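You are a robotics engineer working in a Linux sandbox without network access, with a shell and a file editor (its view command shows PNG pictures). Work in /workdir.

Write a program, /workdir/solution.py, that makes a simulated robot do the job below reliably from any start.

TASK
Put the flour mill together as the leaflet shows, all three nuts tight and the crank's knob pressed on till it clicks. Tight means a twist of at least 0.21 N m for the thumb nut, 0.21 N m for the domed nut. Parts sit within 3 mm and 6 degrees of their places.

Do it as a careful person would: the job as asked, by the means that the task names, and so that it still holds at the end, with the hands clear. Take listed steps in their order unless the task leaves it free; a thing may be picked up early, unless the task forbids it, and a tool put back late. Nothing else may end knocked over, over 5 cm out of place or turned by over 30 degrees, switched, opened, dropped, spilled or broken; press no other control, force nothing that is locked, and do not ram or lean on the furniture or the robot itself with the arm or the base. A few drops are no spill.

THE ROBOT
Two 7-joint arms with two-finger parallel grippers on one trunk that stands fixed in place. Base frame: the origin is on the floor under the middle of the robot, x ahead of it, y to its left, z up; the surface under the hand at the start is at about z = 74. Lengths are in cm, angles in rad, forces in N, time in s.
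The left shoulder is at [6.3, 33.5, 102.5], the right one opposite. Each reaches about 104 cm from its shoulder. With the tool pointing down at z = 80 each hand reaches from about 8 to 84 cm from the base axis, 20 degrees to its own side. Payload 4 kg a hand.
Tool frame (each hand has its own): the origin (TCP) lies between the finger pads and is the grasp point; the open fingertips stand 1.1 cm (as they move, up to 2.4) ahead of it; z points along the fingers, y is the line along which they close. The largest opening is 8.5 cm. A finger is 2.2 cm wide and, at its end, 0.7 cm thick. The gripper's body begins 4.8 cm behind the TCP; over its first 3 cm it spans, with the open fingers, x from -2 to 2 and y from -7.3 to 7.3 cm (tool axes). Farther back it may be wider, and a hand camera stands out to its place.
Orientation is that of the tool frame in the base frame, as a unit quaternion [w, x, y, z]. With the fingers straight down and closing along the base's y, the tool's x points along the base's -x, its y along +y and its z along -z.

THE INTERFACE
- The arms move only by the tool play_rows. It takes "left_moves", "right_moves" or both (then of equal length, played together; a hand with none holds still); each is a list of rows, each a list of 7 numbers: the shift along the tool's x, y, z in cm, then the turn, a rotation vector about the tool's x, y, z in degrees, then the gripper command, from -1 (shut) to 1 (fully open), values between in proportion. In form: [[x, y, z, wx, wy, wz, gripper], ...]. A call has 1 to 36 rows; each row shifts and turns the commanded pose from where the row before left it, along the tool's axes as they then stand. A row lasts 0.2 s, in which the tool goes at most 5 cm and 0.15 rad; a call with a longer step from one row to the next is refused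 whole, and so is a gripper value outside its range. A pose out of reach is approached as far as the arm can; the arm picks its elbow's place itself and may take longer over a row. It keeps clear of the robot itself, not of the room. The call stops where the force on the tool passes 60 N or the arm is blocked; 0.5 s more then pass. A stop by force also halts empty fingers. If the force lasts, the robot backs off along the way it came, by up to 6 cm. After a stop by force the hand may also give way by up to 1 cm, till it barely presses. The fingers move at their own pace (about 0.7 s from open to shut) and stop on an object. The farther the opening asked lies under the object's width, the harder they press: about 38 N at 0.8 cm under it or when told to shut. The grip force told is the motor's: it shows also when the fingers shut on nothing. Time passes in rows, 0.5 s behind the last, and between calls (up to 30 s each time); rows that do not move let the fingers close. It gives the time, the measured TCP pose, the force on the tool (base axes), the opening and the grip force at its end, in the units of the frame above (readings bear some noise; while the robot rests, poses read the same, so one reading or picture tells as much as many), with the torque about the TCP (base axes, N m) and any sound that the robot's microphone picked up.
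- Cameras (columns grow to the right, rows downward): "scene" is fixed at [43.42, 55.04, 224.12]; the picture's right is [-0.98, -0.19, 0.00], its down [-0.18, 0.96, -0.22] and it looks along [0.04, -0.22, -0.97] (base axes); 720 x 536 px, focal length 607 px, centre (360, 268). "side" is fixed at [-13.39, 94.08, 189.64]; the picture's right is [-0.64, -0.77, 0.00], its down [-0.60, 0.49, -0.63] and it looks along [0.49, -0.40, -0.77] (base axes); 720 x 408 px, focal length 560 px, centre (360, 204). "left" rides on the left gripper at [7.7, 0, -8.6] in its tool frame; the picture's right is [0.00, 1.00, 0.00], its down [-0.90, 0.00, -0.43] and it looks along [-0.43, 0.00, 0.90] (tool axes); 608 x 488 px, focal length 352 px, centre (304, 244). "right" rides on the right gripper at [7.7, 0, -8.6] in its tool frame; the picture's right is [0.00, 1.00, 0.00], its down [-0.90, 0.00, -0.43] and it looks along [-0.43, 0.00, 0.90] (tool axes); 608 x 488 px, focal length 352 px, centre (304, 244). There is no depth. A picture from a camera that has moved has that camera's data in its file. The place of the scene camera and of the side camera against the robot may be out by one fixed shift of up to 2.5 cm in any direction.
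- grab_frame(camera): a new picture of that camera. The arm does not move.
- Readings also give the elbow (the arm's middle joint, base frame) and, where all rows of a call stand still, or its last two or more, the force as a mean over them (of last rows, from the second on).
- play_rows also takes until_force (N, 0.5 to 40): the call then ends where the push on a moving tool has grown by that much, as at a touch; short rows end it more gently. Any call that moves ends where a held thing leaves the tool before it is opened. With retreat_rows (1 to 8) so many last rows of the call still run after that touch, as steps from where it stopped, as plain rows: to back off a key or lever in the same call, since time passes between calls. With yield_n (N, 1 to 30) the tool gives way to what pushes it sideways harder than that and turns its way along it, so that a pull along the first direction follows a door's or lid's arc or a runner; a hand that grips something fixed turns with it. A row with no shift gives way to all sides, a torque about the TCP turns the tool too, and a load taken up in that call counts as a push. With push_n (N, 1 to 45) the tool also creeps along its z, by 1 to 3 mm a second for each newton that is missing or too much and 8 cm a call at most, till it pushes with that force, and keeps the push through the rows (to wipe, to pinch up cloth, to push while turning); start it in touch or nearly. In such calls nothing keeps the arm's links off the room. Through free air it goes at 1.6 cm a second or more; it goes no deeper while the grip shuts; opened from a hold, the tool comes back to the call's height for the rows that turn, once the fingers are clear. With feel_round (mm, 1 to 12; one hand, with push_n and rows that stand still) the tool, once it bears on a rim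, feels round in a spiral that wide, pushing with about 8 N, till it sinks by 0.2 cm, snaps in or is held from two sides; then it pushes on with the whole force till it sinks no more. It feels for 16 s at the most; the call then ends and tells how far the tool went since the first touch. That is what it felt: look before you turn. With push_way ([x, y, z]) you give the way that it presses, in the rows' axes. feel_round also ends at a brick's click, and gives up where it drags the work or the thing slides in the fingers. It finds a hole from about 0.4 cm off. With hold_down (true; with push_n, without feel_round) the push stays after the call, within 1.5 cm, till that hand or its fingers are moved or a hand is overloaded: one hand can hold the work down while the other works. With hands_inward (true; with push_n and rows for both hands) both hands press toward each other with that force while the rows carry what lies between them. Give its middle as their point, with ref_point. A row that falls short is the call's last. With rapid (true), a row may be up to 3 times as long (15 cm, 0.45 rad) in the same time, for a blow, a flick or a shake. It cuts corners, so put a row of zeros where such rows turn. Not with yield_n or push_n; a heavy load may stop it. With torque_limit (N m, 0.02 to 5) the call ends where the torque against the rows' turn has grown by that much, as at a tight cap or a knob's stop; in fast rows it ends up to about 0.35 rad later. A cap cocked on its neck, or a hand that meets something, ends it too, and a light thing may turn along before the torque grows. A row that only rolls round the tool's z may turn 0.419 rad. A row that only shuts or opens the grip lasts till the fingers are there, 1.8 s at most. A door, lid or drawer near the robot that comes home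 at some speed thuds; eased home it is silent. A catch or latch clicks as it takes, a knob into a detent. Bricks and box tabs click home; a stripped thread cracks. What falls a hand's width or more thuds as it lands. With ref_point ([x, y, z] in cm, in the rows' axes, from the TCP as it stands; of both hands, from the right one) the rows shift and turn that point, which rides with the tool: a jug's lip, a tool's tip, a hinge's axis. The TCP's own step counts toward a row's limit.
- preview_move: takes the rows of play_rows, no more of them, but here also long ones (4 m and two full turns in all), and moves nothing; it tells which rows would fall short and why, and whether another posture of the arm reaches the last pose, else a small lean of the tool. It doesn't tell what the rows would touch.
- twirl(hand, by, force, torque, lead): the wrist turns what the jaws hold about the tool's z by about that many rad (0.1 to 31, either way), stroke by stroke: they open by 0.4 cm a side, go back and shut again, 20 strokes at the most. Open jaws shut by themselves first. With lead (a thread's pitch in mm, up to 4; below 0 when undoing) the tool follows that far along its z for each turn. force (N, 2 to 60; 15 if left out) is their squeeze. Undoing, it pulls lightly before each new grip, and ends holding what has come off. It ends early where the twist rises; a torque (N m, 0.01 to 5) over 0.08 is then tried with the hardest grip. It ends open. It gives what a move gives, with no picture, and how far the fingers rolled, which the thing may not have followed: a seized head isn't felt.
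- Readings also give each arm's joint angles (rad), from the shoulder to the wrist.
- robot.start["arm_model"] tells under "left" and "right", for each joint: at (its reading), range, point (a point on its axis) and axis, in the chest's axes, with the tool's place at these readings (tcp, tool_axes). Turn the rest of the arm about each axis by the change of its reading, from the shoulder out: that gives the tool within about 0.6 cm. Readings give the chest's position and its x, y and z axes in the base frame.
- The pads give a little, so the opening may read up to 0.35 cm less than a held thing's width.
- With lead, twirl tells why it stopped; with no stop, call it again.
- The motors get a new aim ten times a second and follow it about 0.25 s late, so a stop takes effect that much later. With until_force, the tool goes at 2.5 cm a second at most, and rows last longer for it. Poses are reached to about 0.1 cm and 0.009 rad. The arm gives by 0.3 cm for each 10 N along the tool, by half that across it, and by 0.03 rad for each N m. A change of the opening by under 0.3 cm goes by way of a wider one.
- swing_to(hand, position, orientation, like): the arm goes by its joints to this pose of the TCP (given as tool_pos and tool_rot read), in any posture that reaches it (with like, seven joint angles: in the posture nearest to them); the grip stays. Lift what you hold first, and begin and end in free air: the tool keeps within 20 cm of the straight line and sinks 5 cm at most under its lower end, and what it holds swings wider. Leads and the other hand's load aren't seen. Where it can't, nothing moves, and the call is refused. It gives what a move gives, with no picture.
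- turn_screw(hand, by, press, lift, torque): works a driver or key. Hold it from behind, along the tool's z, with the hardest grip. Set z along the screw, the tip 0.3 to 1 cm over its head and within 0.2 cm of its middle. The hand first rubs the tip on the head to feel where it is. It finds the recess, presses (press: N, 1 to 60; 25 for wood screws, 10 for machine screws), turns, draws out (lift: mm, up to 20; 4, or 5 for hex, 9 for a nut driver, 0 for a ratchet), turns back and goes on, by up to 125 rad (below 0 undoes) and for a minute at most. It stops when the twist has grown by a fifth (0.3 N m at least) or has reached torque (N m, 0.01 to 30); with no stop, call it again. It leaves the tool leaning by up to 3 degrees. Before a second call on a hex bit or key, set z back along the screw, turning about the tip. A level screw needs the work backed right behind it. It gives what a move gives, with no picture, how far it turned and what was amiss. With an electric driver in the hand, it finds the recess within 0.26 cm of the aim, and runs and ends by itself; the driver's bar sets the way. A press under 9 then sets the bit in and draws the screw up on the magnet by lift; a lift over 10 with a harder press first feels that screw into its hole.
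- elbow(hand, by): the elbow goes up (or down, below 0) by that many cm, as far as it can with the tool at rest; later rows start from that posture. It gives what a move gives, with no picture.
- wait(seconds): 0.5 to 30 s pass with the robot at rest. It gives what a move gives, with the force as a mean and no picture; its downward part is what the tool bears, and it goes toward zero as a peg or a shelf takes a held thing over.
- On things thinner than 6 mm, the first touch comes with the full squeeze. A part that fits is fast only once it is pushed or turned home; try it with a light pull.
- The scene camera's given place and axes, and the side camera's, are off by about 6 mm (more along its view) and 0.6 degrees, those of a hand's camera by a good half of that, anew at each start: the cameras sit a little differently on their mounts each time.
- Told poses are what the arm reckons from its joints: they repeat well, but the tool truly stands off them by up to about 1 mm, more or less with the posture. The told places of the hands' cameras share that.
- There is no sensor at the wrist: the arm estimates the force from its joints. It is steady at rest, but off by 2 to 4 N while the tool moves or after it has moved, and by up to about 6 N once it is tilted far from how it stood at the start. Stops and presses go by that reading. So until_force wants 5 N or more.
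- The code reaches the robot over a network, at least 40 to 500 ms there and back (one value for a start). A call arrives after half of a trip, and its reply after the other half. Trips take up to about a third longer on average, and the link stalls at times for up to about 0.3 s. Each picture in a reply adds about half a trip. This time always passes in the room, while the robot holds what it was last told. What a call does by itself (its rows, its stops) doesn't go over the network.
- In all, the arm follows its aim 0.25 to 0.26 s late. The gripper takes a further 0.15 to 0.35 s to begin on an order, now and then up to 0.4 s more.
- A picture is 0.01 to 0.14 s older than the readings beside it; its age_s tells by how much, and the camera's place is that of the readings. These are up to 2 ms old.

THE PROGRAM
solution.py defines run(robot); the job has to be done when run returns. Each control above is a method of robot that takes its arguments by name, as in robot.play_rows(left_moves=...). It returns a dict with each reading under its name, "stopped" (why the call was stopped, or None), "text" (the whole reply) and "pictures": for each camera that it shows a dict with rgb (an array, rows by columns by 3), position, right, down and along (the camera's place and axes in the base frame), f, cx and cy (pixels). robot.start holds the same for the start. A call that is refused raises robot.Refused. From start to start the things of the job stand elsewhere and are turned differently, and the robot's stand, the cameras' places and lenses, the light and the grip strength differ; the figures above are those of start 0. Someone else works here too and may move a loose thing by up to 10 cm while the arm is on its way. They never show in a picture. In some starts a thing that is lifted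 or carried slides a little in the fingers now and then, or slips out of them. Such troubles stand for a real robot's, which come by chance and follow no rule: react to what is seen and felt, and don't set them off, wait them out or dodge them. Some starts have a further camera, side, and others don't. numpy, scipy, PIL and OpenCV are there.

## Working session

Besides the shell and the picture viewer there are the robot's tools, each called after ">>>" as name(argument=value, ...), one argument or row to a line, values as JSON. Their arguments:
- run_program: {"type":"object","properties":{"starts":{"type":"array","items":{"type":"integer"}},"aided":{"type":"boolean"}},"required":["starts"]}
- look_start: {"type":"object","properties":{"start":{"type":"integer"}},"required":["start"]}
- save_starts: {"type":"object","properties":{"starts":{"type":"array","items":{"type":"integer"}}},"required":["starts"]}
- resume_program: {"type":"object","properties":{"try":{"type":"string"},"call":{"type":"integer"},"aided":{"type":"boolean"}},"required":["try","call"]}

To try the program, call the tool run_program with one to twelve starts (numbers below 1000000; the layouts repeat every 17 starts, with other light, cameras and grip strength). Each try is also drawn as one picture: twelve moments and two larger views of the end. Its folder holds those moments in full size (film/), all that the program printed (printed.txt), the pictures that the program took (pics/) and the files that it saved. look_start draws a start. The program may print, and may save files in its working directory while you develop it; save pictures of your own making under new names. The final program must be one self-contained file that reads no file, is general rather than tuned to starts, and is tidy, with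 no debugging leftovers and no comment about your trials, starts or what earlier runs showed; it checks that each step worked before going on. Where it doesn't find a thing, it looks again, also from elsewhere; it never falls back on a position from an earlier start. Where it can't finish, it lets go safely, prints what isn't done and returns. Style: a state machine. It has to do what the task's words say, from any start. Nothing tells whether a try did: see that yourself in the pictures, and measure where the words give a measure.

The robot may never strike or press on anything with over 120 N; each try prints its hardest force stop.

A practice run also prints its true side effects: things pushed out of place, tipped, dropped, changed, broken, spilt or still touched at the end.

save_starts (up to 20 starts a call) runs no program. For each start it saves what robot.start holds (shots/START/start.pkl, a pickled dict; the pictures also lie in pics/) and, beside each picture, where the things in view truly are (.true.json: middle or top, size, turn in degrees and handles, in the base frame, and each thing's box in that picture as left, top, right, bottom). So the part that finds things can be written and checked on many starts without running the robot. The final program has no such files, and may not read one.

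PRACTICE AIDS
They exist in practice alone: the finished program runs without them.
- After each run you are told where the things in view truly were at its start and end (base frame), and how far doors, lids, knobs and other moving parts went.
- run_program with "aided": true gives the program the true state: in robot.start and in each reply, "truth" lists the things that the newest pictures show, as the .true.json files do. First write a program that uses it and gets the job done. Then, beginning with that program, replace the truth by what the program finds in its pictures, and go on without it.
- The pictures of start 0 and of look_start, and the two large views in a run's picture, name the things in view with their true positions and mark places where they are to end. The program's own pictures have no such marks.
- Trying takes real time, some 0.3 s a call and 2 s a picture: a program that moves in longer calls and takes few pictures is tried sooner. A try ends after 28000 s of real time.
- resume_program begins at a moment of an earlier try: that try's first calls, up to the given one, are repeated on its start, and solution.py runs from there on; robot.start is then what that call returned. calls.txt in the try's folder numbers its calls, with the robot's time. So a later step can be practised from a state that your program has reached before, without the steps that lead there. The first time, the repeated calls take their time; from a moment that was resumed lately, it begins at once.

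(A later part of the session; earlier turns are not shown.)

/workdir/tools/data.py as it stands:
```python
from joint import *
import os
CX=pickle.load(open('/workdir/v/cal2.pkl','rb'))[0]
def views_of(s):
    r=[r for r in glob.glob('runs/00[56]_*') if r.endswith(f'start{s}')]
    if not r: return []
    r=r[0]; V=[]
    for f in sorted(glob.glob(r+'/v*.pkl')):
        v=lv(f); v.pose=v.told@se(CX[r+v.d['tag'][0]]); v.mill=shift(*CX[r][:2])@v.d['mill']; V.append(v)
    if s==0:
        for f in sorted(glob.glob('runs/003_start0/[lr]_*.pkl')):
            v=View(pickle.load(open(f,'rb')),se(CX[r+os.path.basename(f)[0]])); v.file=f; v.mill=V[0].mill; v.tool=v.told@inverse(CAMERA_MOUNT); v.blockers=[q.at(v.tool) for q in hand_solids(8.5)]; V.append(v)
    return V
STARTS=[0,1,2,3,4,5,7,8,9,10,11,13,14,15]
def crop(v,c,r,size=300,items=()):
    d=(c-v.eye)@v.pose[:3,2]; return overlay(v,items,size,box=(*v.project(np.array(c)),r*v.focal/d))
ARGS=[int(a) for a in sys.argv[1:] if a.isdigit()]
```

```bash
cd /workdir && cat src/45_finder.py src/50_hand.py
```

```text
# ---------------------------------------------------------------- finding loose parts

def rough_mill(view):
    """The pose of the mill to within a few cm, from the pale tray on the red table; None if that does not show."""
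    grid = np.dstack(np.meshgrid(np.arange(-10.0, 130), np.arange(-110.0, 110), [BOARD], indexing='ij'))
    pale, red = (sample(view.coloured(colour), view.project(grid), cv2.BORDER_CONSTANT) / 255
                 for colour in (PINE, MAHOGANY))
    near = np.dstack(np.meshgrid(np.arange(-55.0, 56), np.arange(-55.0, 56), [BOARD - 0.5], indexing='ij'))
    found = []
    for yaw in range(-44, 45, 2):
        gap = TRAY.solids[0].gap(moved(turn('z', -yaw), near))
        inside, around = (cv2.filter2D(tones, -1, area / area.sum(), borderType=cv2.BORDER_CONSTANT)
                          for tones, area in ((pale - red, gap < 0), (red - pale, (gap > 0) & (gap < 6))))
        scores = np.maximum(inside, 0) * around
        found.append((scores.max(), *grid.reshape(-1, 3)[scores.argmax(), :2], yaw))
    score, x, y, yaw = max(found)
    return shift(x, y) @ turn('z', yaw) if score > 0.02 else None


def settled(kind, pose):
    """The pose of a resting part, set exactly upright on its support if it stands nearly so."""
    if kind.reversible and pose[2, 2] < -0.2:
        pose = pose @ shift(z=kind.shape.high[2]) @ turn('x', 180)
    if angle(pose[:3, 2], UP) > 2 + 20 / kind.shape.size ** 1.5:
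        return pose
    upright = shift(*moved(pose, kind.shape.centre)) @ turn('z', heading(pose)) @ shift(*-kind.shape.centre)
    levels = np.array([TABLE] + [block.high[2] for block in SUPPORTS])
    upright[2, 3] = levels[np.abs(levels - upright[2, 3]).argmin()]
    return upright


def likeness(views, kind, pose, support, solids):
    """How well the views bear out a part, from the share of its outline that shows and from its colour."""
    core = moved(pose, kind.shape.core)
    shares = [sample(view.coloured(kind.colour), view.project(core)[None])[0][view.shows(core, solids)] / 255
              for view in views]
    shares = np.concatenate(shares)
    return support * min(1.0, 0.3 + 1.4 * shares.sum() / max(len(shares), 1))


class Finder:
    """Tries the ways in which a part can rest on the table against the edges and colours in a set of views."""

    STEP, SCALE, LEVEL = 0.35, 9.0, 76.0
    CORNER, EXTENT = np.array([-34.0, -70.0]), np.array([70.0, 140.0])
    SURE, PLAUSIBLE = 0.56, 0.33

    def __init__(self, views, mill, solids):
        self.views, self.mill, self.solids = views, mill, solids
        x, y = np.meshgrid(*(np.arange(0, length, self.STEP) for length in self.EXTENT), indexing='ij')
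        spots = np.c_[x.ravel(), y.ravel(), 0 * x.ravel()] + [*self.CORNER, 0]
        self.columns, self.ground = x.shape[1], ground_level(spots)
        spots[:, 2] = self.ground
        self.index = np.flatnonzero((np.abs(spots[:, 0] - 1) < 24) & (np.abs(spots[:, 1]) < 59)
                                    & (LEAFLET_FOOT.gap(spots) > 0))
        self.spots = spots[self.index].astype(np.float32)
        self.eyes = moved(inverse(mill), [view.eye for view in views]).astype(np.float32)
        slants = np.linalg.norm(self.spots[:, None, :2] - self.eyes[:, :2], axis=2) / (self.eyes[:, 2] - self.LEVEL)
        for slant, view in zip(slants.T, views):
            near = np.flatnonzero(slant < 1.2)
            slant[near] += 2 * ~view.shows(moved(mill, self.spots[near] + 1.5 * UP), solids, margin=15)
        self.choice = np.argsort(slants, 1)[:, :4]
        self.valid = np.take_along_axis(slants, self.choice, 1) < 1.2
        self.charts = np.array([self.chart(view) for view in views])

    def from_above(self, view, image):
        plane = moved(self.mill, np.c_[self.CORNER + [[0, 0], [1, 0], [0, 1]], [self.LEVEL] * 3])
        origin, x, y = (plane - view.eye) @ view.pose[:3, :3]
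        lens = np.c_[view.focal * np.eye(3)[:, :2], [*view.middle, 1]]
        return cv2.warpPerspective(image, lens @ np.c_[(y - origin) / self.SCALE, (x - origin) / self.SCALE, origin],
                                   tuple(int(length * self.SCALE) for length in self.EXTENT[::-1]),
                                   flags=cv2.INTER_LINEAR | cv2.WARP_INVERSE_MAP, borderMode=cv2.BORDER_REPLICATE)

    def chart(self, view):
        """The view from straight above: the strength of edges in eight directions, and a layer for a colour."""
        grain, layers = grain_of(self.from_above(view, view.image), 3.5), []
        for double in np.arange(8) * np.pi / 4:
            strength = np.maximum(grain @ np.float32([np.cos(double), np.sin(double)]), 0) ** 2
            layers.append(cv2.blur(cv2.dilate((255 * strength).astype(np.uint8), np.ones((3, 3))), (3, 3)))
        return np.dstack(layers + layers[:1])

    def read(self, rows, heights, points, layers, count):
        """The mean of the charts at points set on some of the spots, over the steepest views of each spot."""
        choice, valid = self.choice[rows, :count], self.valid[rows, :count]
        eyes = self.eyes[choice][:, :, None]
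        stretch = (eyes[..., 2] - self.LEVEL) / np.maximum(eyes[..., 2] - (heights[:, None, None] + points[:, 2]), 1)
        cell = choice[:, :, None]
        for axis in (0, 1):
            place = (self.spots[rows, axis, None, None] + points[:, axis] - eyes[..., axis]) * stretch
            place = (place + (eyes[..., axis] - float(self.CORNER[axis]))) * self.SCALE + 0.5
            size = self.charts.shape[1 + axis]
            cell = cell * size + np.clip(place, 0, size - 1).astype(int)
        return (self.charts.ravel()[cell * 9 + layers].mean(2) / 255 * valid).sum(1) / (valid.sum(1) + 0.25)

    def attitudes(self, kind, manner):
        """Attitudes of a part, each with its tilt over an edge of the tray and the spots where it may occur."""
        def spins(period):
            count = 1 + int(np.radians(period) * kind.shape.size / 1.4)
            return [turn('z', period * each / count) for each in range(count)]

        if manner != 'leaning':
            found = {'upright': spins(kind.period),
                     'lying': [spin @ side for side in kind.lying for spin in spins(180 if kind.reversible else 360)],
                     'inverted': [spin @ turn('x', 180) for spin in spins(kind.period) if not kind.reversible]}
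            return [(attitude, np.eye(4), True) for attitude in found[manner]]
        found = []
        for axis, sign in itertools.product((0, 1), (1, -1)):
            beyond = sign * (self.spots[:, axis] - (TRAY.high if sign > 0 else TRAY.low)[axis])
            near = (beyond > -1.5) & (beyond < 5) & (TRAY.solids[0].gap(self.spots) < 5)
            for tilt in np.radians([7, 14, 22, 30]):
                tip = twist(tilt * sign * np.cross(UP, np.eye(3)[axis]))
                found += [(spin, tip, near) for spin in spins(kind.period)]
        return found

    def guesses(self, kind, manner, free, count):
        """The likeliest poses, on the free spots, for a part that rests in the given manner."""
        shape, found = kind.shape, []
        for attitude, tip, allowed in self.attitudes(kind, manner):
            rows = np.flatnonzero(free & allowed)
            pose = tip @ attitude @ shift(*-shape.centre)
            levels = moved(attitude, shape.points)[:, 2]
            feet = moved(pose, thinned(shape.points[levels < levels.min() + 0.1], 30))
            heights = np.zeros(len(rows), np.float32)
            for cell, foot in zip(np.round(feet[:, :2] / self.STEP).astype(int) @ [self.columns, 1], feet):
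                np.maximum(heights, self.ground[self.index[rows] + cell] - foot[2], heights)
            points, tangents = (thinned(each, 60) for each in shape.outline(moved(inverse(pose), [2, 1, 60])))
            points, core = moved(pose, points).astype(np.float32), moved(pose, shape.core).astype(np.float32)
            tangents = tangents @ pose[:3, :3].T
            layers = np.round(np.arctan2(-tangents[:, 1], tangents[:, 0]) * 8 / np.pi).astype(int) % 8
            for few, views, kept in ((12, 2, 1500), (30, 3, 200), (60, 4, 30)):
                scores = (self.read(rows, heights, thinned(points, few), thinned(layers, few), views)
                          * np.minimum(0.1 + self.read(rows, heights, core[:few // 4], 8, views), 0.7))
                best = np.argsort(-scores)[:kept]
                rows, heights, scores = rows[best], heights[best], scores[best]
            found += [(score, np.r_[spot[:2], height], pose)
                      for score, spot, height in zip(scores, self.spots[rows], heights)]
        chosen = []
        for _, centre, pose in sorted(found, key=lambda each: -each[0])[:600]:
            rivals = [other for middle, other in chosen if np.linalg.norm(middle - centre) < 1.5]
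            if len(rivals) < 2 and all(np.linalg.norm(rotation_between(other, pose)) > 0.45 for other in rivals):
                chosen.append((centre, pose))
            if len(chosen) == count:
                break
        return [self.mill @ shift(*centre) @ pose for centre, pose in chosen]

    def sightings(self, kind, number, taken):
        """Scored poses for so many parts of a kind, outside the taken solids."""
        for chart, view in zip(self.charts, self.views):
            chart[..., 8] = self.from_above(view, view.coloured(kind.colour))
        rows = np.flatnonzero(self.valid[:, 0])
        around = np.float32(thinned(kind.shape.core, 16) - kind.shape.centre * [1, 1, 0])
        free = np.zeros(len(self.spots), bool)
        free[rows] = self.read(rows, self.spots[rows, 2], around, 8, 3) > 0.02
        free[free] = clearance(taken, moved(self.mill, self.spots[free] + UP)[:, None]) > 0.6
        found = []
        for manner in ('upright', 'leaning', 'lying', 'inverted'):
            for guess in self.guesses(kind, manner, free, 2 * number + 2):
                centre = moved(inverse(self.mill) @ guess, kind.shape.centre)
                row = np.abs(self.spots - centre)[:, :2].sum(1).argmin()
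                views = [self.views[each] for each in self.choice[row][self.valid[row]]]
                spreads = (0.3, 0.3, 0.2, 4, 4, 10) if manner == 'leaning' else (0.3, 0.3, 0.05, 1, 1, 10)
                pose, support = fit(views, kind.shape, guess, spreads, self.solids + taken, (4, 3, 2))
                found.append((likeness(views, kind, pose, support, self.solids + taken)
                              * (1 if manner == 'upright' else 0.9), pose))
            sure = [pose for score, pose in found if score > self.SURE]
            if kind.shape.size > 8 and sure and (number == 1 or any(distance(sure[0], each) > 5 for each in sure)):
                break
        return found

    def find(self, parts, taken):
        """Gives each of the parts a pose, or None; the plainer a part is, the later it gets its turn."""
        kinds = sorted(dict.fromkeys(part.kind for part in parts), key=lambda kind: -kind.shape.size)
        groups = [[kind] for kind in kinds if kind.shape.size > 6.5]
        groups += [[kind for kind in kinds[len(groups):] if (kind is DOMED_NUT) == last] for last in (False, True)]
        for group in groups:
            wanted = [part for part in parts if part.kind in group]
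            found = [(score, kind, pose) for kind in group
                     for score, pose in self.sightings(kind, sum(part.kind is kind for part in wanted), taken)]
            for part in wanted:
                part.pose = None
            for score, kind, pose in sorted(found, key=lambda each: -each[0]):
                part = next((part for part in wanted if part.kind is kind and part.pose is None), None)
                if part and score > self.PLAUSIBLE and clearance(taken, moved(pose, kind.shape.core)) > -0.4:
                    part.pose, part.score = pose, score
                    taken = taken + [solid.at(pose) for solid in kind.shape.solids]


# ---------------------------------------------------------------- the hands

WIDEST = 8.5
ARM_RADIUS = 5.0
CAMERA_MOUNT = shift(7.7, 0, -8.6) @ turn('y', -25.51) @ turn('z', 90)
ROBOT_SOLIDS = [box(-15, 16, -52, 52, 0, 76), post(4, 74, 230, -9), post(5.5, 74, 96, 6, 33), post(5.5, 74, 96, 6, -33)]


def finger_joints(opening):
    """The (y, z) of a finger's linkage: inner pivot, inner hinge, outer hinge, outer bend."""
    hinge = np.array([opening / 2 + 0.78, tip_reach(opening) - 4.45])
    swing = np.arcsin(3.76 / 5.715) - np.arcsin((opening / 2 - 0.49) / 5.715) - 0.12
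    bend = np.array([3.06, -8.3]) + 3.17 * np.array([np.cos(swing), np.sin(swing)])
    return np.array([1.27, -7.7]), hinge, hinge + [1.75, -0.65], bend


def hand_balls(opening):
    """Balls that fill the hand, as rows of x, y, z and radius in the tool frame; the pads come first."""
    half, tip = opening / 2, tip_reach(opening)
    pivot, hinge, outer, bend = finger_joints(opening)
    side = [(x, half + 0.35, tip - back, 0.35) for x in (-0.75, 0, 0.75) for back in (0.38, 1.1, 1.9, 2.7, 3.4)]
    side += [(0, half + 0.75, tip - back, 0.7) for back in (1.9, 2.8, 3.7)]
    side += [(x, *spot, 0.65) for x in (-1.35, 0, 1.35) for spot in np.linspace(hinge, pivot, 5)[:4]]
    side += [(x, *spot, 0.8) for x in (-0.6, 0.6) for spot in np.linspace(outer, bend, 4)]
    side += [(x, 0.9, -5.8, 1.0) for x in (-1, 1)]
    side += [(0, 2, -8, 2), (-4.3, 0.9, -9.5, 1.5), (6.3, 3.2, -14.7, 2.1)]
    balls = [(x, sign * y, z, radius) for x, y, z, radius in side for sign in (1, -1)]
    balls += [(2.6, 0, -9.8, 1.4), (5.5, 0, -11.2, 1.1), (8.2, 0, -10.0, 1.9), (6.3, 0, -14.7, 2.1)]
    return np.array(balls + [(0, 0, z, 4.3) for z in (-12, -16, -21, -26, -31)])


def hand_solids(opening):
    """Boxes round what the hand's own camera sees of it, in the tool frame."""
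    half, tip = opening / 2, tip_reach(opening)
    pivot, hinge, outer, _ = finger_joints(opening)
    solids = [box(-2, 2, -1.7, 1.7, -8, -4.75)]
    for sign in (1, -1):
        solids += [box(-1.2, 1.2, sign * (half - 0.08), sign * (half + 0.85), tip - 3.85, tip + 0.08),
                   box(-0.8, 0.8, sign * half, sign * (half + 1.5), tip - 4.5, tip - 0.6)]
        for a, b, width in ((pivot, hinge, 2.0), (outer, hinge, 1.4)):
            lean = np.degrees(np.arctan2(sign * (a[0] - b[0]), b[1] - a[1]))
            pose = shift(0, sign * (a[0] + b[0]) / 2, (a[1] + b[1]) / 2) @ turn('x', lean)
            solids.append(Solid(pose, [width, 0.7, np.linalg.norm(b - a) / 2 + 0.65]))
    return solids


def quaternion(pose):
    return np.roll(Rotation.from_matrix(pose[:3, :3]).as_quat(), 1).tolist()


class Link:
    """The line to the robot; keeps the newest readings."""

    def __init__(self, robot):
        self.robot, self.readings = robot, robot.start

    def call(self, control, **arguments):
        try:
            reply = getattr(self.robot, control)(**arguments)
        except self.robot.Refused as refusal:
            raise Setback(f'{control} was refused: {refusal}') from refusal
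        if 'time_s' in reply:
            self.readings = reply
        return reply


class Hand:
    """One arm with its gripper and camera.

    Its poses are reckoned from the camera's told place, so that they agree with what the camera measures.
    """

    def __init__(self, link, name):
        self.link, self.name = link, name
        self.chain = Chain(link.robot.start['arm_model'][name], np.array(link.readings['chest position']))
        self.correction = np.eye(4)
        self.offset = np.zeros(3)
        self.lens = View(link.robot.start['pictures'][name])
        self.opening = WIDEST
        self.load = np.zeros((0, 4))

    def read(self, what):
        return np.array(self.link.readings[f'{self.name}_{what}'], float)

    @property
    def pose(self):
        pose = shift(*(self.read('tool_pos') + self.offset))
        pose[:3, :3] = Rotation.from_quat(np.roll(self.read('tool_rot'), -1)).as_matrix()
        return pose

    @property
    def width(self):
        return float(self.read('gripper_width'))

    def look(self):
        view = View(self.link.call('grab_frame', camera=self.name)['pictures'][self.name], self.correction)
        view.tool = view.told @ inverse(CAMERA_MOUNT)
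        view.blockers = [solid.at(view.tool) for solid in hand_solids(self.width)]
        self.offset = self.offset + view.tool[:3, 3] - self.pose[:3, 3]
        return view

    def prospect(self, tool):
        """Stands for the view from a tool pose, to tell what would show in it."""
        view = copy.copy(self.lens)
        view.pose = tool @ CAMERA_MOUNT @ self.correction
        view.blockers = [solid.at(tool) for solid in hand_solids(self.width)]
        return view

    def solids(self):
        """The arm and hand as obstacles for the other arm."""
        _, points, tool = (value[0] for value in self.chain.links(self.read('joint angles')[None]))
        solids = [box(-5.5, 10, -4.6, 4.6, -17, -8).at(tool), box(-2, 2, -7.3, 7.3, -9, -2.5).at(tool)]
        solids += [solid.at(tool) for solid in hand_solids(self.width)]
        for a, b in ((1, 3), (3, 5), (5, 6)):
            along = points[b] - points[a]
            pose = placed(twist(unit(np.cross(UP, along)) * np.radians(angle(UP, along))), points[a])
            solids.append(post(ARM_RADIUS, -4, np.linalg.norm(along) + 4).at(pose))
        return solids

    def follow(self, poses, **options):
        """Plays one row for each pose; tells whether it was stopped."""
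        for first in range(0, len(poses), 36):
            chunk = [self.pose, *poses[first:first + 36]]
            rows = [[*(inverse(a) @ b)[:3, 3].round(4).tolist(), *np.degrees(rotation_between(a, b)).round(4).tolist(),
                     2 * self.opening / WIDEST - 1] for a, b in zip(chunk, chunk[1:])]
            if self.link.call('play_rows', **{f'{self.name}_moves': rows}, **options)['stopped']:
                return True
        return False

    def slide(self, target, step=2.0, **options):
        """Moves in a straight line, in touch with something or not; tells whether it was stopped."""
        start = self.pose
        turning = np.linalg.norm(rotation_between(start, target))
        count = 1 + int(max(distance(start, target) / step, turning / min(0.12, 0.2 * step)))
        shares = np.arange(1, count + 1) / count
        if step > 1:
            shares = np.r_[shares[:-1], 1 - 0.3 / count, 1]
        return self.follow([blend(start, target, share) for share in shares], **options)

    def move(self, target, within=0.3, step=2.0):
        """Moves in a straight line through free air."""
        for _ in range(3):
            if self.slide(target, step) or distance(self.pose, target) > 1.5:
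                raise Setback(f'the {self.name} hand was held up')
            if distance(self.pose, target) < within:
                break

    def push(self, way, force, poses=None, **options):
        """Presses along a direction of the base frame while it plays the poses, or stands still."""
        return self.follow(poses or [self.pose] * 3, push_n=force, push_way=(way @ self.pose[:3, :3]).tolist(), **options)

    def grip(self, opening):
        self.opening = float(np.clip(opening, 0, WIDEST))
        self.follow([self.pose])

    def gaps(self, postures, solids):
        """For each posture, the room round the arm, the hand and its load."""
        arm, tool = self.chain.balls(postures)
        balls = np.vstack([hand_balls(max(self.width, self.opening)), self.load])
        centres = moved(tool, balls[:, :3])
        upper_arm = np.concatenate([arm[:, :4], np.tile(self.chain.shoulder, (len(arm), 1, 1))], 1)
        own = np.linalg.norm(centres[:, :, None] - upper_arm[:, None], axis=3).min(2) - balls[:, 3] - ARM_RADIUS
        return np.min([clearance(solids, arm, ARM_RADIUS), own.min(1) - 1,
                       clearance(solids + ROBOT_SOLIDS, centres, balls[:, 3])], 0)

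    def reach(self, paths, solids):
        """For paths of tool poses, [path, step], the cost of the best posture and that posture."""
        count, steps = paths.shape[:2]
        postures = self.chain.postures(paths.reshape(-1, 4, 4)).reshape(count, steps, -1, 7)
        cost = self.chain.strain(postures).max(1)
        cost[np.abs(np.diff(postures, axis=1)).max((1, 3), initial=0) > 1.3] = np.inf
        cost += 0.25 * np.abs(postures[:, 0] - self.read('joint angles')).max(-1)
        costs, best = np.full(count, np.inf), np.zeros((count, 7))
        for choice in np.argsort(cost, 1).T[:12]:
            todo = np.flatnonzero(np.isinf(costs) & np.isfinite(cost[np.arange(count), choice]))
            if len(todo):
                arm = self.chain.balls(postures[todo, :, choice[todo]].reshape(-1, 7))[0][:, :11]
                todo = todo[clearance(solids, arm.reshape(len(todo), -1, 3), ARM_RADIUS) > 3]
                costs[todo], best[todo] = cost[todo, choice[todo]], postures[todo, 0, choice[todo]]
        return costs, best

    def route(self, goal, solids):
        """Postures to swing through, without touching anything, to a goal posture."""
        start = self.read('joint angles')
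        need = min(2.0, self.gaps(np.array([start, goal]), solids).min() - 0.2)

        def is_clear(a, b):
            return self.gaps(np.linspace(a, b, 3 + int(np.abs(b - a).max() / 0.04)), solids).min() > need

        def raised(posture, height):
            pose = self.chain.links(posture[None])[2][0]
            return self.chain.polished(posture, shift(z=max(height - pose[2, 3], 0)) @ pose)

        routes = [[]]
        for height in (94, 104, 112):
            first, last = raised(start, height), raised(goal, height)
            routes += [[last], [first], [first, last]]
        random = np.random.default_rng(0)
        for height in (0, 106) * 40:
            first, last = raised(start, height), raised(goal, height)
            routes.append([first, (first + last) / 2 + random.normal(0, 0.35, 7), last])
        for route in routes:
            stops = [start, *route, goal]
            if (all(np.all((stop > self.chain.low) & (stop < self.chain.high)) for stop in route)
                    and all(is_clear(a, b) for a, b in zip(stops, stops[1:]))):
                return [stop for a, b in zip(stops, stops[1:]) if np.abs(b - a).max() > 0.002
                        for stop in self.legs(a, b)]
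        raise Setback(f'the {self.name} arm has no clear way')

    def legs(self, start, goal):
        """Splits a swing until the tool keeps near the straight line in each leg."""
        way = self.chain.links(np.linspace(start, goal, 9))[2][:, :3, 3]
        if np.linalg.norm(way - np.linspace(way[0], way[-1], 9), axis=1).max() < 4.5:
            return [goal]
        return self.legs(start, (start + goal) / 2) + self.legs((start + goal) / 2, goal)

    def travel(self, target, solids, posture=None, opening=None):
        """Swings the arm to a tool pose, round the solids, and sets the fingers to an opening."""
        if opening is not None and opening < self.opening:
            self.grip(opening)
        if posture is None:
            (cost,), (posture,) = self.reach(target[None, None], solids)
            if np.isinf(cost):
                raise Setback(f'the {self.name} arm does not reach')
        stops = self.route(self.chain.polished(posture, target), solids)
        for index, stop in enumerate(stops, 1):
            pose = target if index == len(stops) else self.chain.links(stop[None])[2][0]
            reply = self.link.call('swing_to', hand=self.name, position=(pose[:3, 3] - self.offset).tolist(),
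                                   orientation=quaternion(pose), like=stop.tolist())
            if reply['stopped'] or distance(self.pose, pose) > 1:
                raise Setback(f'the {self.name} arm was held up')
        if opening is not None and opening > self.opening:
            self.grip(opening)
```

```bash
cd /workdir && cat src/60_planner.py; cat exp/dbg.py; cat tools/plan1.py
```

```text
# ---------------------------------------------------------------- choosing grasps

# A grasp that works at one place: the fingers' opening, and the posture in which to hover before it.
Option = namedtuple('Option', 'cost grasp opening posture')
# A pick with one hand, and where to set the part down; None means its seat.
Move = namedtuple('Move', 'cost hand option target')
HOVER = 6.0


def options(hand, grasps, pose, retreat, solids, slacks=(2.2, 0.8)):
    """The grasps of a part at a pose from which the hand can draw back along `retreat`."""
    tools = pose @ np.array([grasp.tool for grasp in grasps])
    widths = np.array([grasp.width for grasp in grasps])
    costs = np.array([grasp.cost for grasp in grasps]) + 6 * np.abs(tools[:, 2, 1])
    openings = np.zeros(len(grasps))
    sensible = (tools[:, 2, 2] < 0.1) & (np.abs(tools[:, 2, 1]) < 0.3)
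    for width, (rank, slack) in itertools.product(set(widths), enumerate(slacks)):
        rows = np.flatnonzero(sensible & (widths == width) & (openings == 0))
        balls = np.vstack([hand_balls(min(width + slack, WIDEST)), hand_balls(width)])
        pads = balls[:, 3] < 0.4
        room = np.full(len(grasps), 1.5)
        for share in np.linspace(0, 1, 2 + int(np.linalg.norm(retreat) / 1.5)):
            centres = moved(tools[rows], balls[:, :3]) + share * retreat
            room[rows] = np.minimum(room[rows], clearance(solids, centres[:, ~pads], balls[~pads, 3], 1.5))
            rows = rows[(room[rows] > 0.25) & (clearance(solids, centres[:, pads], balls[pads, 3], 0.5) > 0.08)]
        openings[rows] = min(width + slack, WIDEST)
        costs[rows] += 1.5 * rank + 1.2 * (1.5 - room[rows]) ** 2
    rows = np.flatnonzero(openings)
    if not len(rows):
        return []
    strains, postures = hand.reach(np.stack([shift(*retreat) @ tools[rows], tools[rows]], 1), solids)
    return sorted((Option(costs[row] + strain, grasps[row], openings[row], posture)
                   for row, strain, posture in zip(rows, strains, postures) if np.isfinite(strain)),
                  key=lambda option: option.cost)


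class Planner:
    """Finds the next move that brings a part nearer to its seat: straight there, or to a free spot of the tray."""

    def __init__(self, hands, mill, part, seat, solids):
        self.hands, self.mill, self.kind, self.solids = hands, mill, part.kind, solids
        self.upright = part.pose[2, 2] > 0.999
        spots = np.vstack([thinned(self.kind.shape.points, 150), self.kind.shape.core[:50]])
        clear = {}
        for grasp in self.kind.grasps:
            if grasp.family not in clear:
                balls = hand_balls(grasp.width)
                balls = balls[balls[:, 2] < -2]
                gaps = np.linalg.norm(moved(grasp.tool, balls[:, :3])[:, None] - spots, axis=2) - balls[:, 3:]
                clear[grasp.family] = gaps.min() > 0.1
        self.grasps = [grasp for grasp in self.kind.grasps if clear[grasp.family]]
        self.start = self.place(part.pose)
        straight = [grasp for grasp in self.grasps if self.kind not in (THUMB_NUT, DOMED_NUT) or grasp.tool[2, 2] < -0.99]
        self.seat = self.place(seat, straight, mill[:3, :3] @ part.way * (part.stroke + 2.5), (0.8,))

    def place(self, pose, grasps=None, retreat=HOVER * UP, slacks=(2.2, 0.8)):
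        """The best option at a pose for each hand and each distinct way to hold the part."""
        return {(hand, option.grasp.family, option.grasp.spin % (self.kind.period or 1)): option for hand in self.hands
                for option in options(hand, grasps or self.grasps, pose, retreat, self.solids, slacks)[::-1]}

    @staticmethod
    def link(first, second, target=None, onward=0.0):
        moves = [Move(first[key].cost + second[key].cost + onward, key[0], first[key], target)
                 for key in first if key in second]
        return min(moves, key=lambda move: move.cost, default=Move(np.inf, None, None, None))

    def stages(self, spot, attitudes):
        """The part resting at a spot of the tray in each of the attitudes, with its options there."""
        shape, found = self.kind.shape, []
        for attitude in attitudes:
            pose = attitude @ shift(*-shape.centre)
            pose = self.mill @ shift(*spot[:2], BOARD - moved(pose, shape.points)[:, 2].min()) @ pose
            if clearance(self.solids, moved(pose, shape.points) + 0.7 * UP) > 0.6:
                found.append((pose, self.place(pose)))
        return found

    def free_spots(self):
        """Roomy spots of the tray, those near the mill's front first."""
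        spots = np.array([(x, y, BOARD + 1.3) for x in (-15, -12, -8, -4, 0) for y in range(-36, 37, 2)])
        standing = [solid for solid in self.solids if solid.pose[2, 3] > BOARD]
        room = clearance(standing, moved(self.mill, spots)[:, None], enough=3.5 + self.kind.shape.size / 2)
        merit = room - 0.15 * np.abs(spots[:, 1])
        for _ in range(4):
            best = spots[merit.argmax()]
            merit[np.linalg.norm(spots - best, axis=1) < 7] = -np.inf
            yield best

    def next_move(self):
        best = self.link(self.start, self.seat if self.upright else {})
        period = self.kind.period
        spins = [turn('z', yaw) for yaw in range(0, period or 1, 30 if period == 90 else 45)]
        for spot in self.free_spots():
            if best.cost < (11 if best.target is None else 21):
                break
            upright = [(pose, place, self.link(place, self.seat).cost + 5) for pose, place in self.stages(spot, spins)]
            moves = [best] + [self.link(self.start, place, pose, onward) for pose, place, onward in upright]
            if all(np.isinf(move.cost) for move in moves):
                lying = [turn('z', yaw) @ side for yaw in range(0, 360, 45) for side in self.kind.lying[:1]]
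                for pose, place in self.stages(spot, lying):
                    rest = min((self.link(place, then).cost + onward for _, then, onward in upright), default=np.inf)
                    moves.append(self.link(self.start, place, pose, rest / 2 + 5))
            best = min(moves, key=lambda move: move.cost)
        if np.isinf(best.cost):
            raise Setback('no grasp suits it')
        return best


# ======== debug wrapper
import pickle, time, traceback, sys
np.set_printoptions(suppress=True,precision=2,linewidth=200)
_D=dict(n=0,job=None,calls=0,state='')
_log=open('log.txt','w'); _full=open('full.txt','w'); _fits=open('fits.pkl','wb')
def log(*a): print(*a,file=_log,flush=True)
def _m(p):
    j=_D['job']; return moved(inverse(j.mill),p) if j and j.mill is not None else np.array(p)
def _name(shape): return next((k for k,v in globals().items() if v is shape or getattr(v,'shape',None) is shape),'?')
_call=Link.call
def _c(self,control,**a):
    _D['calls']+=1
    r=_call(self,control,**a)
    if control=='grab_frame': _D['truth']=r.get('truth'); return r
    print('#',_D['calls'],control,r['text'],file=_full,flush=True)
    h=a.get('hand') or ('left' if 'left_moves' in a else 'right'); hand=getattr(_D['job'],h)
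    o={k:v for k,v in a.items() if k not in('left_moves','right_moves','position','orientation','like','hand','push_way')}
    rows=a.get(h+'_moves'); known=('left_','right_','chest','time_s','stopped','text','pictures','truth')
    log(f"  #{_D['calls']} {r['time_s']:.0f}s {h[0]} {control[:5]}{len(rows) if rows else ''}",o or '',_m(hand.pose[:3,3]),'F',np.round(hand.read('ft_force')).astype(int),'w',hand.width,
        ('part %s'%_m((hand.pose@_D['job'].held)[:3,3])) if _D['job'].held is not None else '',r['stopped'] or '',{k:v for k,v in r.items() if not k.startswith(known)} or '')
    return r
Link.call=_c
_look=Hand.look
def _l(self):
    v=_look(self); _D['n']+=1; v.n=_D['n']; j=_D['job']; t=_D.get('truth'); t=t.get('things') if isinstance(t,dict) else t
    pickle.dump(dict(png=cv2.imencode('.png',v.rgb)[1],told=v.told,pose=v.pose,focal=v.focal,middle=v.middle,tag=self.name[0]+_D['state'],width=self.width,mill=j.mill,truth=t,held=j.held),open(f"v{v.n:03d}.pkl",'wb'))
    log(f"  look v{v.n} call {_D['calls']}",*[f"TRUE {_m(x['centre'])} yaw {x['yaw']} tilt {x['tilt']} z {x['foot_top_z']}" for x in t or [] if j.part and j.part.kind.name in x['name']])
    return v
Hand.look=_l
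_fit=fit
def fit(views,shape,pose,spreads,solids=(),*a,**k):
    p,s=_fit(views,shape,pose,spreads,solids,*a,**k); who=sys._getframe(1).f_code.co_name
    if who!='sightings':
        log(f"    fit {who} {_name(shape)} sup {s:.2f} c {_m(moved(p,shape.centre))} d {moved(p,shape.centre)-moved(pose,shape.centre)} rot {np.degrees(rotation_between(pose,p)).round(1)} yaw {heading(p):.1f} tilt {angle(p[:3,2],UP):.1f}")
        pickle.dump((views[-1].n,_D['state'],who,_name(shape),pose,p,s),_fits); _fits.flush()
    return p,s
def _wrap(name):
    f=getattr(Job,name)
    def g(self):
        _D['job']=self; _D['state']=name
        log(f"{name.upper()} {self.part.kind.name if self.part else ''} cpu {time.process_time():.0f}")
        try: r=f(self)
        except Setback as e: log('!! SETBACK',name,self.part.kind.name if self.part else '',e); raise
        except Exception: log('!! '+traceback.format_exc()); raise
        if name=='approach' and self.move: m=self.move; log(f"    move {m.hand.name} cost {m.cost:.1f} fam {m.option.grasp.family[1:]} w {m.option.grasp.width} spin {m.option.grasp.spin} open {m.option.opening:.1f} ->",None if m.target is None else (_m(m.target[:3,3]),round(heading(m.target)),round(angle(m.target[:3,2],UP))))
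        if name in('survey','search'):
            for p in self.parts:
                if not p.fitted: log('    found',p.kind.name,None if p.pose is None else (_m(p.centre),round(angle(p.pose[:3,2],UP)),round(getattr(p,'score',0),2)))
        if name in('survey','search','check','set_down'):
            pickle.dump(dict(mill=self.mill,corr=[h.correction for h in self.hands],poses=[p.pose for p in self.parts],fitted=[p.fitted for p in self.parts],read={k:v for k,v in self.link.readings.items() if k!='pictures'},arm=self.link.robot.start['arm_model']),open(f"s{_D['calls']:04d}.pkl",'wb'))
        return r
    setattr(Job,name,g)
for _s in State:
    if _s is not State.END: _wrap(_s.name.lower())
from data import *
import types,time
from find1 import KN
def job_of(s):
    st=pickle.load(open(f'shots/{s%17}/start.pkl','rb')); j=Job(types.SimpleNamespace(start=st)); j.mill=views_of(s)[0].mill; j.surveyed=True
    for n,p in pickle.load(open(f'v/found{s}.pkl','rb')):
        if p is not None: next(q for q in j.parts if q.kind is KN[n] and q.pose is None).pose=settled(KN[n],p)
    j.the(SPINDLE).pose=j.mill@shift(2.7,-17.2,75.2)
    if s==10: j.the(DOMED_NUT).pose=j.mill@shift(13,-28,76.2)@turn('x',180)
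    return j
for s in ARGS:
    j=job_of(s); o=''; t0=time.time()
    for p in j.parts:
        j.part=p; o+=' '+p.kind.name[:5]+':'
        for k in range(4):
            if p.pose is None: break
            try: m=Planner(j.hands,j.mill,p,j.seat,j.solids(p)).next_move()
            except Setback: P=Planner(j.hands,j.mill,p,j.seat,j.solids(p)); o+=f'FAIL({len(P.start)},{len(P.seat)})'; break
            o+=f"{m.hand.name[0]}{m.option.grasp.family[3]}({m.cost:.0f})"
            if m.target is None: break
            p.pose=m.target
        p.pose=j.seat; p.fitted=True
    print(s,f'{time.time()-t0:.0f}s',o,flush=True)
```

```bash
cd /workdir && cat src/70_job.py
```

```text
# ---------------------------------------------------------------- the job

class State(Enum):
    SURVEY = auto()
    CHOOSE = auto()
    SEARCH = auto()
    APPROACH = auto()
    PICK = auto()
    SET_DOWN = auto()
    CARRY = auto()
    INSERT = auto()
    TIGHTEN = auto()
    PRESS = auto()
    RELEASE = auto()
    CHECK = auto()
    RECOVER = auto()
    FINISH = auto()
    END = auto()


# Where the hands look from: the spot looked at, the camera's height over it, the tool's heading and its leans.
OVERVIEW = (-2, 0, 82), 36, 30, (25,)
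LOOKOUTS = {
    'left': [((-2, 0, 82), 29, yaw, (lean,)) for yaw, lean in ((110, -5), (-40, 50), (-90, -5))]
    + [((x, y, 75), height, None, (15, 25))
       for x, y, height in ((12, 6, 35), (-14, 12, 35), (-2, 28, 30), (-12, 30, 30), (-2, 47, 30), (-12, 47, 30))],
    'right': [((-6, -22, 76), 30, -50, (0, 10)), ((-2, -8, 78), 32, 20, (50,)), ((-2, 0, 82), 29, 60, (25,)),
              ((-3, -20, 76), 33, 130, (0, 10))]
    + [((x, y, 75), 35, None, (15, 25, 35))
       for x, y in ((14, -12), (-14, -4), (-12, -24), (14, -28), (8, -44), (-12, -44))]}
PARKED = {'left': shift(35, 61, 112) @ aim(0, 0), 'right': shift(35, -38, 112) @ aim(0, 0)}
UNSEEN = [box(-24, 28, -60, 60, TABLE, 84), box(-3, 5, -34, 10, TABLE, 97)]
TOUCH = 6.0
PITCH = 1.5


class Job:
    """The state machine. Each state is the method of its name, which returns the next state."""

    def __init__(self, robot):
        self.link = Link(robot)
        self.left, self.right = self.hands = [Hand(self.link, name) for name in ('left', 'right')]
        self.parts = leaflet()
        self.mill = self.part = self.move = self.hand = None
        self.held = None
        self.surveyed = False

    def run(self):
        state = State.SURVEY
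        while state is not State.END:
            try:
                state = getattr(self, state.name.lower())()
            except Setback as setback:
                print(f'{state.name.lower()} {self.part.kind.name if self.part else ""}: {setback}')
                state = State.END if state is State.FINISH else State.RECOVER

    # ---- what is where

    def the(self, kind):
        return next(part for part in self.parts if part.kind is kind)

    def solids(self, without=None):
        fixed = ROOM + MILL.solids + PEGS + [rest.solids[0] for rest in RESTS] + ([] if self.surveyed else UNSEEN)
        return ([solid.at(self.mill) for solid in fixed]
                + [solid for part in self.parts if part is not without for solid in part.solids])

    def obstacles(self, hand, without=None):
        return self.solids(without) + self.other(hand).solids()

    def screens(self, without=()):
        """What may hide a part from a camera."""
        return ([solid.at(self.mill) for solid in (box(-6.3, 6.3, -9.7, 9.7, BOARD, DECK - 0.1), LEAFLET)]
                + [solid for part in self.parts if part not in without for solid in part.solids])

    def other(self, hand):
        return self.left if hand is self.right else self.right

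    @property
    def way(self):
        return self.mill[:3, :3] @ self.part.way

    @property
    def seat(self):
        """Where the current part belongs, given how the spindle and the crank stand."""
        seat = self.mill @ self.part.seat
        if self.part.kind is KNOB:
            return placed(seat, [*moved(self.the(CRANK).pose, [CRANK_ARM, 0, 0])[:2], seat[2, 3]])
        if self.part.on_spindle and self.part.kind in (LOWER_STONE, WORM, CRANK):
            return seat @ turn('z', wrapped(heading(self.the(SPINDLE).pose) - heading(self.mill), 90))
        return seat

    @property
    def height(self):
        """How far the held part is from its seat."""
        return float(((self.hand.pose @ self.held)[:3, 3] - self.seat[:3, 3]) @ self.way)

    # ---- moving and looking

    def park(self, hand):
        if distance(hand.pose, PARKED[hand.name]) > 2:
            hand.travel(PARKED[hand.name], self.obstacles(hand))

    def use(self, hand):
        self.park(self.other(hand))
        self.hand = hand

    def views_of(self, hand, lookouts):
        """Takes a picture from each of the lookouts that the hand can reach."""
        self.use(hand)
        views = []
        for spot, height, yaw, leans in lookouts:
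            yaws = range(-180, 180, 30) if yaw is None else range(yaw - 20, yaw + 21, 10)
            cameras = [self.mill @ aim(each, lean) @ CAMERA_MOUNT for each in yaws for lean in leans]
            tools = np.array([placed(camera, moved(self.mill, spot) + camera[:3, 2] * height / camera[2, 2])
                              for camera in cameras]) @ inverse(CAMERA_MOUNT)
            solids, balls = self.obstacles(hand), hand_balls(WIDEST)
            costs, postures = hand.reach(tools[:, None], solids)
            costs[clearance(solids, moved(tools, balls[:, :3]), balls[:, 3]) < 1.5] = np.inf
            if np.isfinite(costs.min()):
                hand.travel(tools[costs.argmin()], solids, postures[costs.argmin()], WIDEST)
                views.append(hand.look())
        return views

    def calibrate(self, views):
        """Fits the mill's pose and the way each camera sits on its mount to the views of the mill."""
        def unpack(values):
            return (shift(*values[12:14]) @ self.mill @ turn('z', values[14]),
                    [nudged(np.eye(4), np.eye(4), each) for each in (values[:6], values[6:12])])

        def poses_of(values):
            mill, mounts = unpack(values)
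            return [view.pose @ inverse(view.told @ mount) @ mill for mount, own in zip(mounts, views) for view in own]

        values, support = adjust([(view, MILL, ()) for own in views for view in own], poses_of,
                                 [0.3, 0.3, 0.5, 0.3, 0.3, 0.3] * 2 + [1, 1, 1], (12, 8, 5, 3, 2, 2))
        if support < 0.5:
            raise Setback('the pictures of the base do not agree')
        self.mill, mounts = unpack(values)
        for hand, mount, own in zip(self.hands, mounts, views):
            hand.correction = mount
            for view in own:
                view.pose = view.told @ mount

    def identify(self, views, parts):
        """Finds loose parts in the views."""
        taken = [solid for part in self.parts if part not in parts for solid in part.solids]
        Finder(views, self.mill, self.screens(self.parts)).find(parts, taken)
        for part in parts:
            if part.pose is not None:
                part.pose = settled(part.kind, part.pose)

    def measure(self, view, part, pose):
        """Refines the pose of a resting part in a close view; returns None if it is not there."""
        shape, screens = part.kind.shape, self.screens([part])
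        spreads = (0.2, 0.2, 0.01, 0.05, 0.05, 5) if pose[2, 2] > 0.999 else (0.2, 0.2, 0.05, 2, 2, 4)
        found = []
        for guess in (pose, sweep(view, shape, pose, (1.2, 1.2, 0, 0, 0, 12 * bool(part.kind.period)), (0.1, 4), screens)):
            fitted, support = fit([view], shape, guess, spreads, screens)
            found.append((likeness([view], part.kind, fitted, support, screens), fitted))
        score, pose = max(found, key=lambda each: each[0])
        return settled(part.kind, pose) if score > 0.28 else None

    def holds(self):
        return abs(self.hand.width - self.move.option.grasp.width + 0.1) < min(0.45, 0.5 * self.move.option.grasp.width)

    def inspect_load(self, view):
        """Measures how the part sits in the fingers."""
        if not self.holds():
            raise Setback('it is not between the fingers')
        kind, pose = self.part.kind, view.tool @ self.held
        across = unit(np.cross(view.tool[:3, 1], pose[:3, 2] + 0.001 * view.tool[:3, 2]))
        pivot = shift(*moved(view.tool, [0, 0, tip_reach(self.hand.width) - 1]))
        pivot[:3, :3] = np.c_[across, view.tool[:3, 1], np.cross(across, view.tool[:3, 1])]
        spin = 2 if kind.period in (90, 360) else 0.2
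        firm, firm_support = fit([view], kind.shape, pose, (0.1, 0.05, 0.005, 0.02, 0.05, spin), (), (5, 3, 2), pivot)
        guess = sweep(view, kind.shape, pose, (0.9, 0, 0.9, 0, 16, 0), (0.08, 4), (), pivot)
        loose, loose_support = fit([view], kind.shape, guess, (0.2, 0.05, 0.2, 1, 4, 2 * spin), (), (6, 4, 3, 2), pivot)
        pose, support = (loose, loose_support) if loose_support > firm_support + 0.06 else (firm, firm_support)
        if support < 0.2:
            raise Setback('it does not sit in the fingers as it should')
        self.held = inverse(view.tool) @ pose
        spots = np.vstack([thinned(kind.shape.points, 50), kind.shape.core[:30]])
        self.hand.load = np.c_[moved(self.held, spots), np.full(len(spots), 0.2)]

    def bring(self, pose, retreat):
        """The best way to hold the part at a pose: the tool's pose there, and the posture for hovering."""
        grasp = self.move.option.grasp
        grasps = [grasp._replace(tool=turn('z', spin) @ inverse(self.held))
                  for spin in range(0, 360, self.part.kind.period or 15)]
        found = options(self.hand, grasps, shift(z=0.15) @ pose, retreat, self.solids(), (0.8,))
        if not found:
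            raise Setback('the hand has no room to put it there')
        return pose @ found[0].grasp.tool, found[0].posture

    def let_go(self, retreat):
        self.part.pose = self.hand.pose @ self.held
        self.hand.grip(self.hand.width + 0.9)
        self.held, self.hand.load = None, np.zeros((0, 4))
        self.hand.move(shift(*retreat) @ self.hand.pose)

    def feed(self, depth):
        """Moves the part on to a height over its seat, feeling for the way where it catches."""
        hand = self.hand
        for attempt in range(7):
            stopped = hand.slide(shift(*self.way * (depth - 0.25 - self.height)) @ hand.pose, 0.25, until_force=TOUCH)
            if not self.holds():
                raise Setback('it slipped out')
            if not stopped or self.height < depth + 0.2:
                return
            before = self.height
            if self.part.kind in (LOWER_STONE, WORM, CRANK) and attempt % 2:
                pose = hand.pose @ self.held
                hand.push(-self.way, 5, [pose @ turn('z', 9 * np.sin(phase)) @ inverse(self.held)
                                         for phase in np.linspace(0, 2 * np.pi, 24)])
            else:
                hand.push(-self.way, 10, feel_round=3)
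        raise Setback('it does not go on')

    # ---- the states

    def survey(self):
        """Finds the mill, calibrates the hand cameras on it and finds all parts."""
        self.mill = rough_mill(View(self.link.robot.start['pictures']['scene']))
        if self.mill is None:
            raise Setback('the tray does not show')
        first = self.views_of(self.left, [OVERVIEW])
        for view in first:
            self.mill = sweep(view, MILL, self.mill, (6, 6, 0, 0, 0, 4), (0.25, 1), pivot=self.mill)
        views = [first + self.views_of(self.left, LOOKOUTS['left']), self.views_of(self.right, LOOKOUTS['right'])]
        self.calibrate(views)
        views = views[0] + views[1]
        stand = self.mill @ shift(*(STAND.low + STAND.high)[:2] / 2, BOARD)
        pose, support = max((fit(views, SPINDLE.shape, stand @ turn('z', yaw), (0.05, 0.05, 0.01, 0.5, 0.5, 5),
                                 self.screens(), (4, 3, 2), stand) for yaw in (0, 22, 45, 68)), key=lambda each: each[1])
        if support > 0.3:
            self.the(SPINDLE).pose = pose
        self.identify(views, [part for part in self.parts if part.pose is None])
        self.surveyed = True
        return State.CHOOSE

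    def choose(self):
        """Takes the next step of the leaflet."""
        self.part = next((part for part in self.parts if not part.fitted), None)
        if self.part is None:
            return State.FINISH
        return State.SEARCH if self.part.pose is None else State.APPROACH

    def search(self):
        """Looks the whole table over for the loose parts."""
        self.surveyed = False
        views = [view for hand in (self.hand, self.other(self.hand)) for view in self.views_of(hand, LOOKOUTS[hand.name])]
        self.identify(views, [part for part in self.parts if not part.fitted])
        self.surveyed = True
        if self.part.pose is None:
            raise Setback('it is nowhere to be seen')
        return State.APPROACH

    def approach(self):
        """Chooses a grasp, hovers over the part and looks at it closely."""
        part = self.part
        self.move = Planner(self.hands, self.mill, part, self.seat, self.solids(part)).next_move()
        self.use(self.move.hand)
        option = self.move.option
        planned = part.pose @ option.grasp.tool
        self.hand.travel(shift(z=HOVER) @ planned, self.obstacles(self.hand), option.posture, option.opening)
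        pose = self.measure(self.hand.look(), part, part.pose)
        if pose is None:
            raise Setback('it is no longer where it was')
        part.pose = pose
        return State.PICK if distance(planned, pose @ option.grasp.tool) < 0.6 else State.APPROACH

    def pick(self):
        hand, part, grasp = self.hand, self.part, self.move.option.grasp
        tool = part.pose @ grasp.tool
        hand.move(shift(z=HOVER - 1) @ tool)
        if hand.slide(tool, 0.5, until_force=8) and distance(hand.pose, tool) > 0.25:
            raise Setback('the fingers met something')
        hand.move(tool, 0.04)
        hand.grip(0)
        self.held = inverse(hand.pose) @ part.pose
        self.held[1, 3] = inverse(grasp.tool)[1, 3]
        if not self.holds():
            raise Setback('the fingers missed it')
        part.pose = None
        hand.move(shift(z=HOVER) @ hand.pose, step=1.2)
        self.inspect_load(hand.look())
        return State.CARRY if self.move.target is None else State.SET_DOWN

    def set_down(self):
        """Rests the part on a free spot of the tray, to take it anew."""
        hand = self.hand
        tool, posture = self.bring(self.move.target, HOVER * UP)
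        target = tool @ self.held
        hand.travel(shift(z=HOVER) @ tool, self.obstacles(hand), posture)
        self.inspect_load(hand.look())
        tool = target @ inverse(self.held)
        if not hand.slide(shift(z=0.6) @ tool, 0.5, until_force=8):
            hand.slide(shift(z=-0.1) @ tool, 0.12, until_force=TOUCH)
        self.let_go(HOVER * UP)
        self.part.pose = target
        self.part.moves += 1
        if self.part.moves > 6:
            raise Setback('it does not come to rest as it should')
        return State.APPROACH

    def carry(self):
        """Brings the part before its seat, and measures both in one picture."""
        hand, part = self.hand, self.part
        retreat = self.way * (part.stroke + 2.5) + (1 - self.way[2]) * 1.5 * UP
        tool, posture = self.bring(self.seat, retreat)
        self.spin = inverse(self.seat) @ tool @ self.held
        hover = shift(*retreat) @ tool
        mouth = self.seat[:3, 3] + self.way * part.stroke + np.mgrid[-0.6:0.7:0.6, -0.6:0.7:0.6, -2.4:0.1:0.8].reshape(3, -1).T
        solids, choices = self.obstacles(hand), []
        for reach, yaw in [(0, 0), *itertools.product((2.5, 4.5, 6.5), range(0, 360, 45))]:
            aside = shift(*moved(turn('z', yaw), [reach, 0, 0])) @ hover
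            bent = hand.chain.polished(posture, aside)
            shown = hand.prospect(aside).shows(mouth, [solid.at(aside @ self.held) for solid in part.kind.shape.solids], 20)
            if reach == 0 or np.isfinite(hand.chain.strain(bent)) and hand.gaps(np.linspace(bent, posture, 5), solids).min() > 1:
                choices.append((shown.mean() - 0.02 * reach, aside, bent))
        _, aside, bent = max(choices, key=lambda each: each[0])
        hand.travel(aside, solids, bent)
        view = hand.look()
        self.inspect_load(view)
        self.lead_in = self.sight(view)
        return State.INSERT

    def sight(self, view):
        """How far the mouth of the seat is seen to lie off its nominal place."""
        part = self.part
        mouth = self.seat[:3, 3] + self.way * part.stroke
        if part.kind is DRAWER:
            return 0.2 * UP
        if part.on_spindle:
            spindle = self.the(SPINDLE)
            foot = placed(self.mill, spindle.pose[:3, 3])
            screens = self.screens([spindle]) + [solid.at(view.tool @ self.held) for solid in part.kind.shape.solids]
            guess = sweep(view, SPINDLE.shape, spindle.pose, (0, 0, 0, 3, 3, 0), (1, 0.25), screens, foot)
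            pose, support = fit([view], SPINDLE.shape, guess, (0.01, 0.01, 0.005, 0.5, 0.5, 2), screens, (4, 3, 2), foot)
            if support > 0.25:
                spindle.pose = pose
            seen = moved(spindle.pose, SPINDLE.shape.high * UP)
        else:
            if part.kind is KNOB:
                shape, pose = CRANK.shape, self.the(CRANK).pose
            elif part.kind is SPINDLE:
                shape, pose = BEARING.shape, self.the(BEARING).pose
            else:
                shape, pose = (HOLE if part.kind is BEARING else ROD_TIP), shift(*mouth)
            screens = [solid.at(view.tool @ self.held) for solid in part.kind.shape.solids]
            fitted, support = fit([view], shape, pose, (0.1, 0.1, 0.005, 0.01, 0.01, 0.5), screens, (4, 3, 2))
            seen = moved(fitted @ inverse(pose), mouth) if support > 0.3 else mouth
        return (seen - mouth) * [1, 1, 0]

    def insert(self):
        hand, part = self.hand, self.part
        tool = self.seat @ self.spin @ inverse(self.held)
        hand.move(shift(*self.lead_in + self.way * (part.stroke + 1.5)) @ tool)
        hand.move(shift(*self.lead_in + self.way * (part.stroke + 0.5)) @ tool, 0.025, 0.5)
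        if part.kind in (THUMB_NUT, DOMED_NUT):
            hand.slide(shift(*self.lead_in) @ tool, 0.12, until_force=TOUCH)
            return State.TIGHTEN
        if part.kind is KNOB:
            hand.slide(shift(*self.lead_in) @ tool, 0.12, until_force=TOUCH)
            return State.PRESS
        guided = 2.0 if part.kind is DRAWER else SHOULDER - 0.35 - part.seat[2, 3]
        if part.kind is DRAWER or part.on_spindle and guided > 0:
            self.feed(guided)
            hand.slide(shift(*-self.lead_in) @ hand.pose, 0.15)
        self.feed(0)
        return State.RELEASE

    def tighten(self):
        hand = self.hand
        pose = hand.pose @ self.held
        hand.push(-UP, 5)
        for _ in range(4):
            reply = self.link.call('twirl', hand=hand.name, by=31, force=15, torque=0.35, lead=PITCH)
            hand.opening = hand.width
            hand.look()
            if reply['stopped']:
                break
        return State.RELEASE

    def press(self):
        for force in (10, 20, 30):
            self.hand.push(-UP, force, [self.hand.pose] * 8)
        self.hand.slide(shift(z=0.3) @ self.hand.pose)
        return State.RELEASE

    def release(self):
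        part = self.part
        self.let_go(self.way * (3 if part.kind is DRAWER else max(part.stroke + 2, HOVER)))
        return State.CHECK

    def check(self):
        part = self.part
        view, screens = self.hand.look(), self.screens([part, self.the(SPINDLE)])
        pose = settled(part.kind, part.pose)
        pose[2, 3] = self.seat[2, 3]
        pose, support = fit([view], part.kind.shape, pose, (0.15, 0.15, 0.01, 0.1, 0.1, 3), screens)
        part.pose, part.fitted = pose, True
        return State.CHOOSE

    def recover(self):
        if self.part is None:
            return State.FINISH
        self.part.setbacks += 1
        if self.part.setbacks > 1 or self.held is not None and self.holds():
            return State.END
        self.held, self.hand.load = None, np.zeros((0, 4))
        self.hand.grip(self.move.option.opening)
        self.hand.slide(shift(z=HOVER) @ self.hand.pose)
        return State.SEARCH

    def finish(self):
        for hand in self.hands:
            self.park(hand)
        return State.END


def run(robot):
    Job(robot).run()
```

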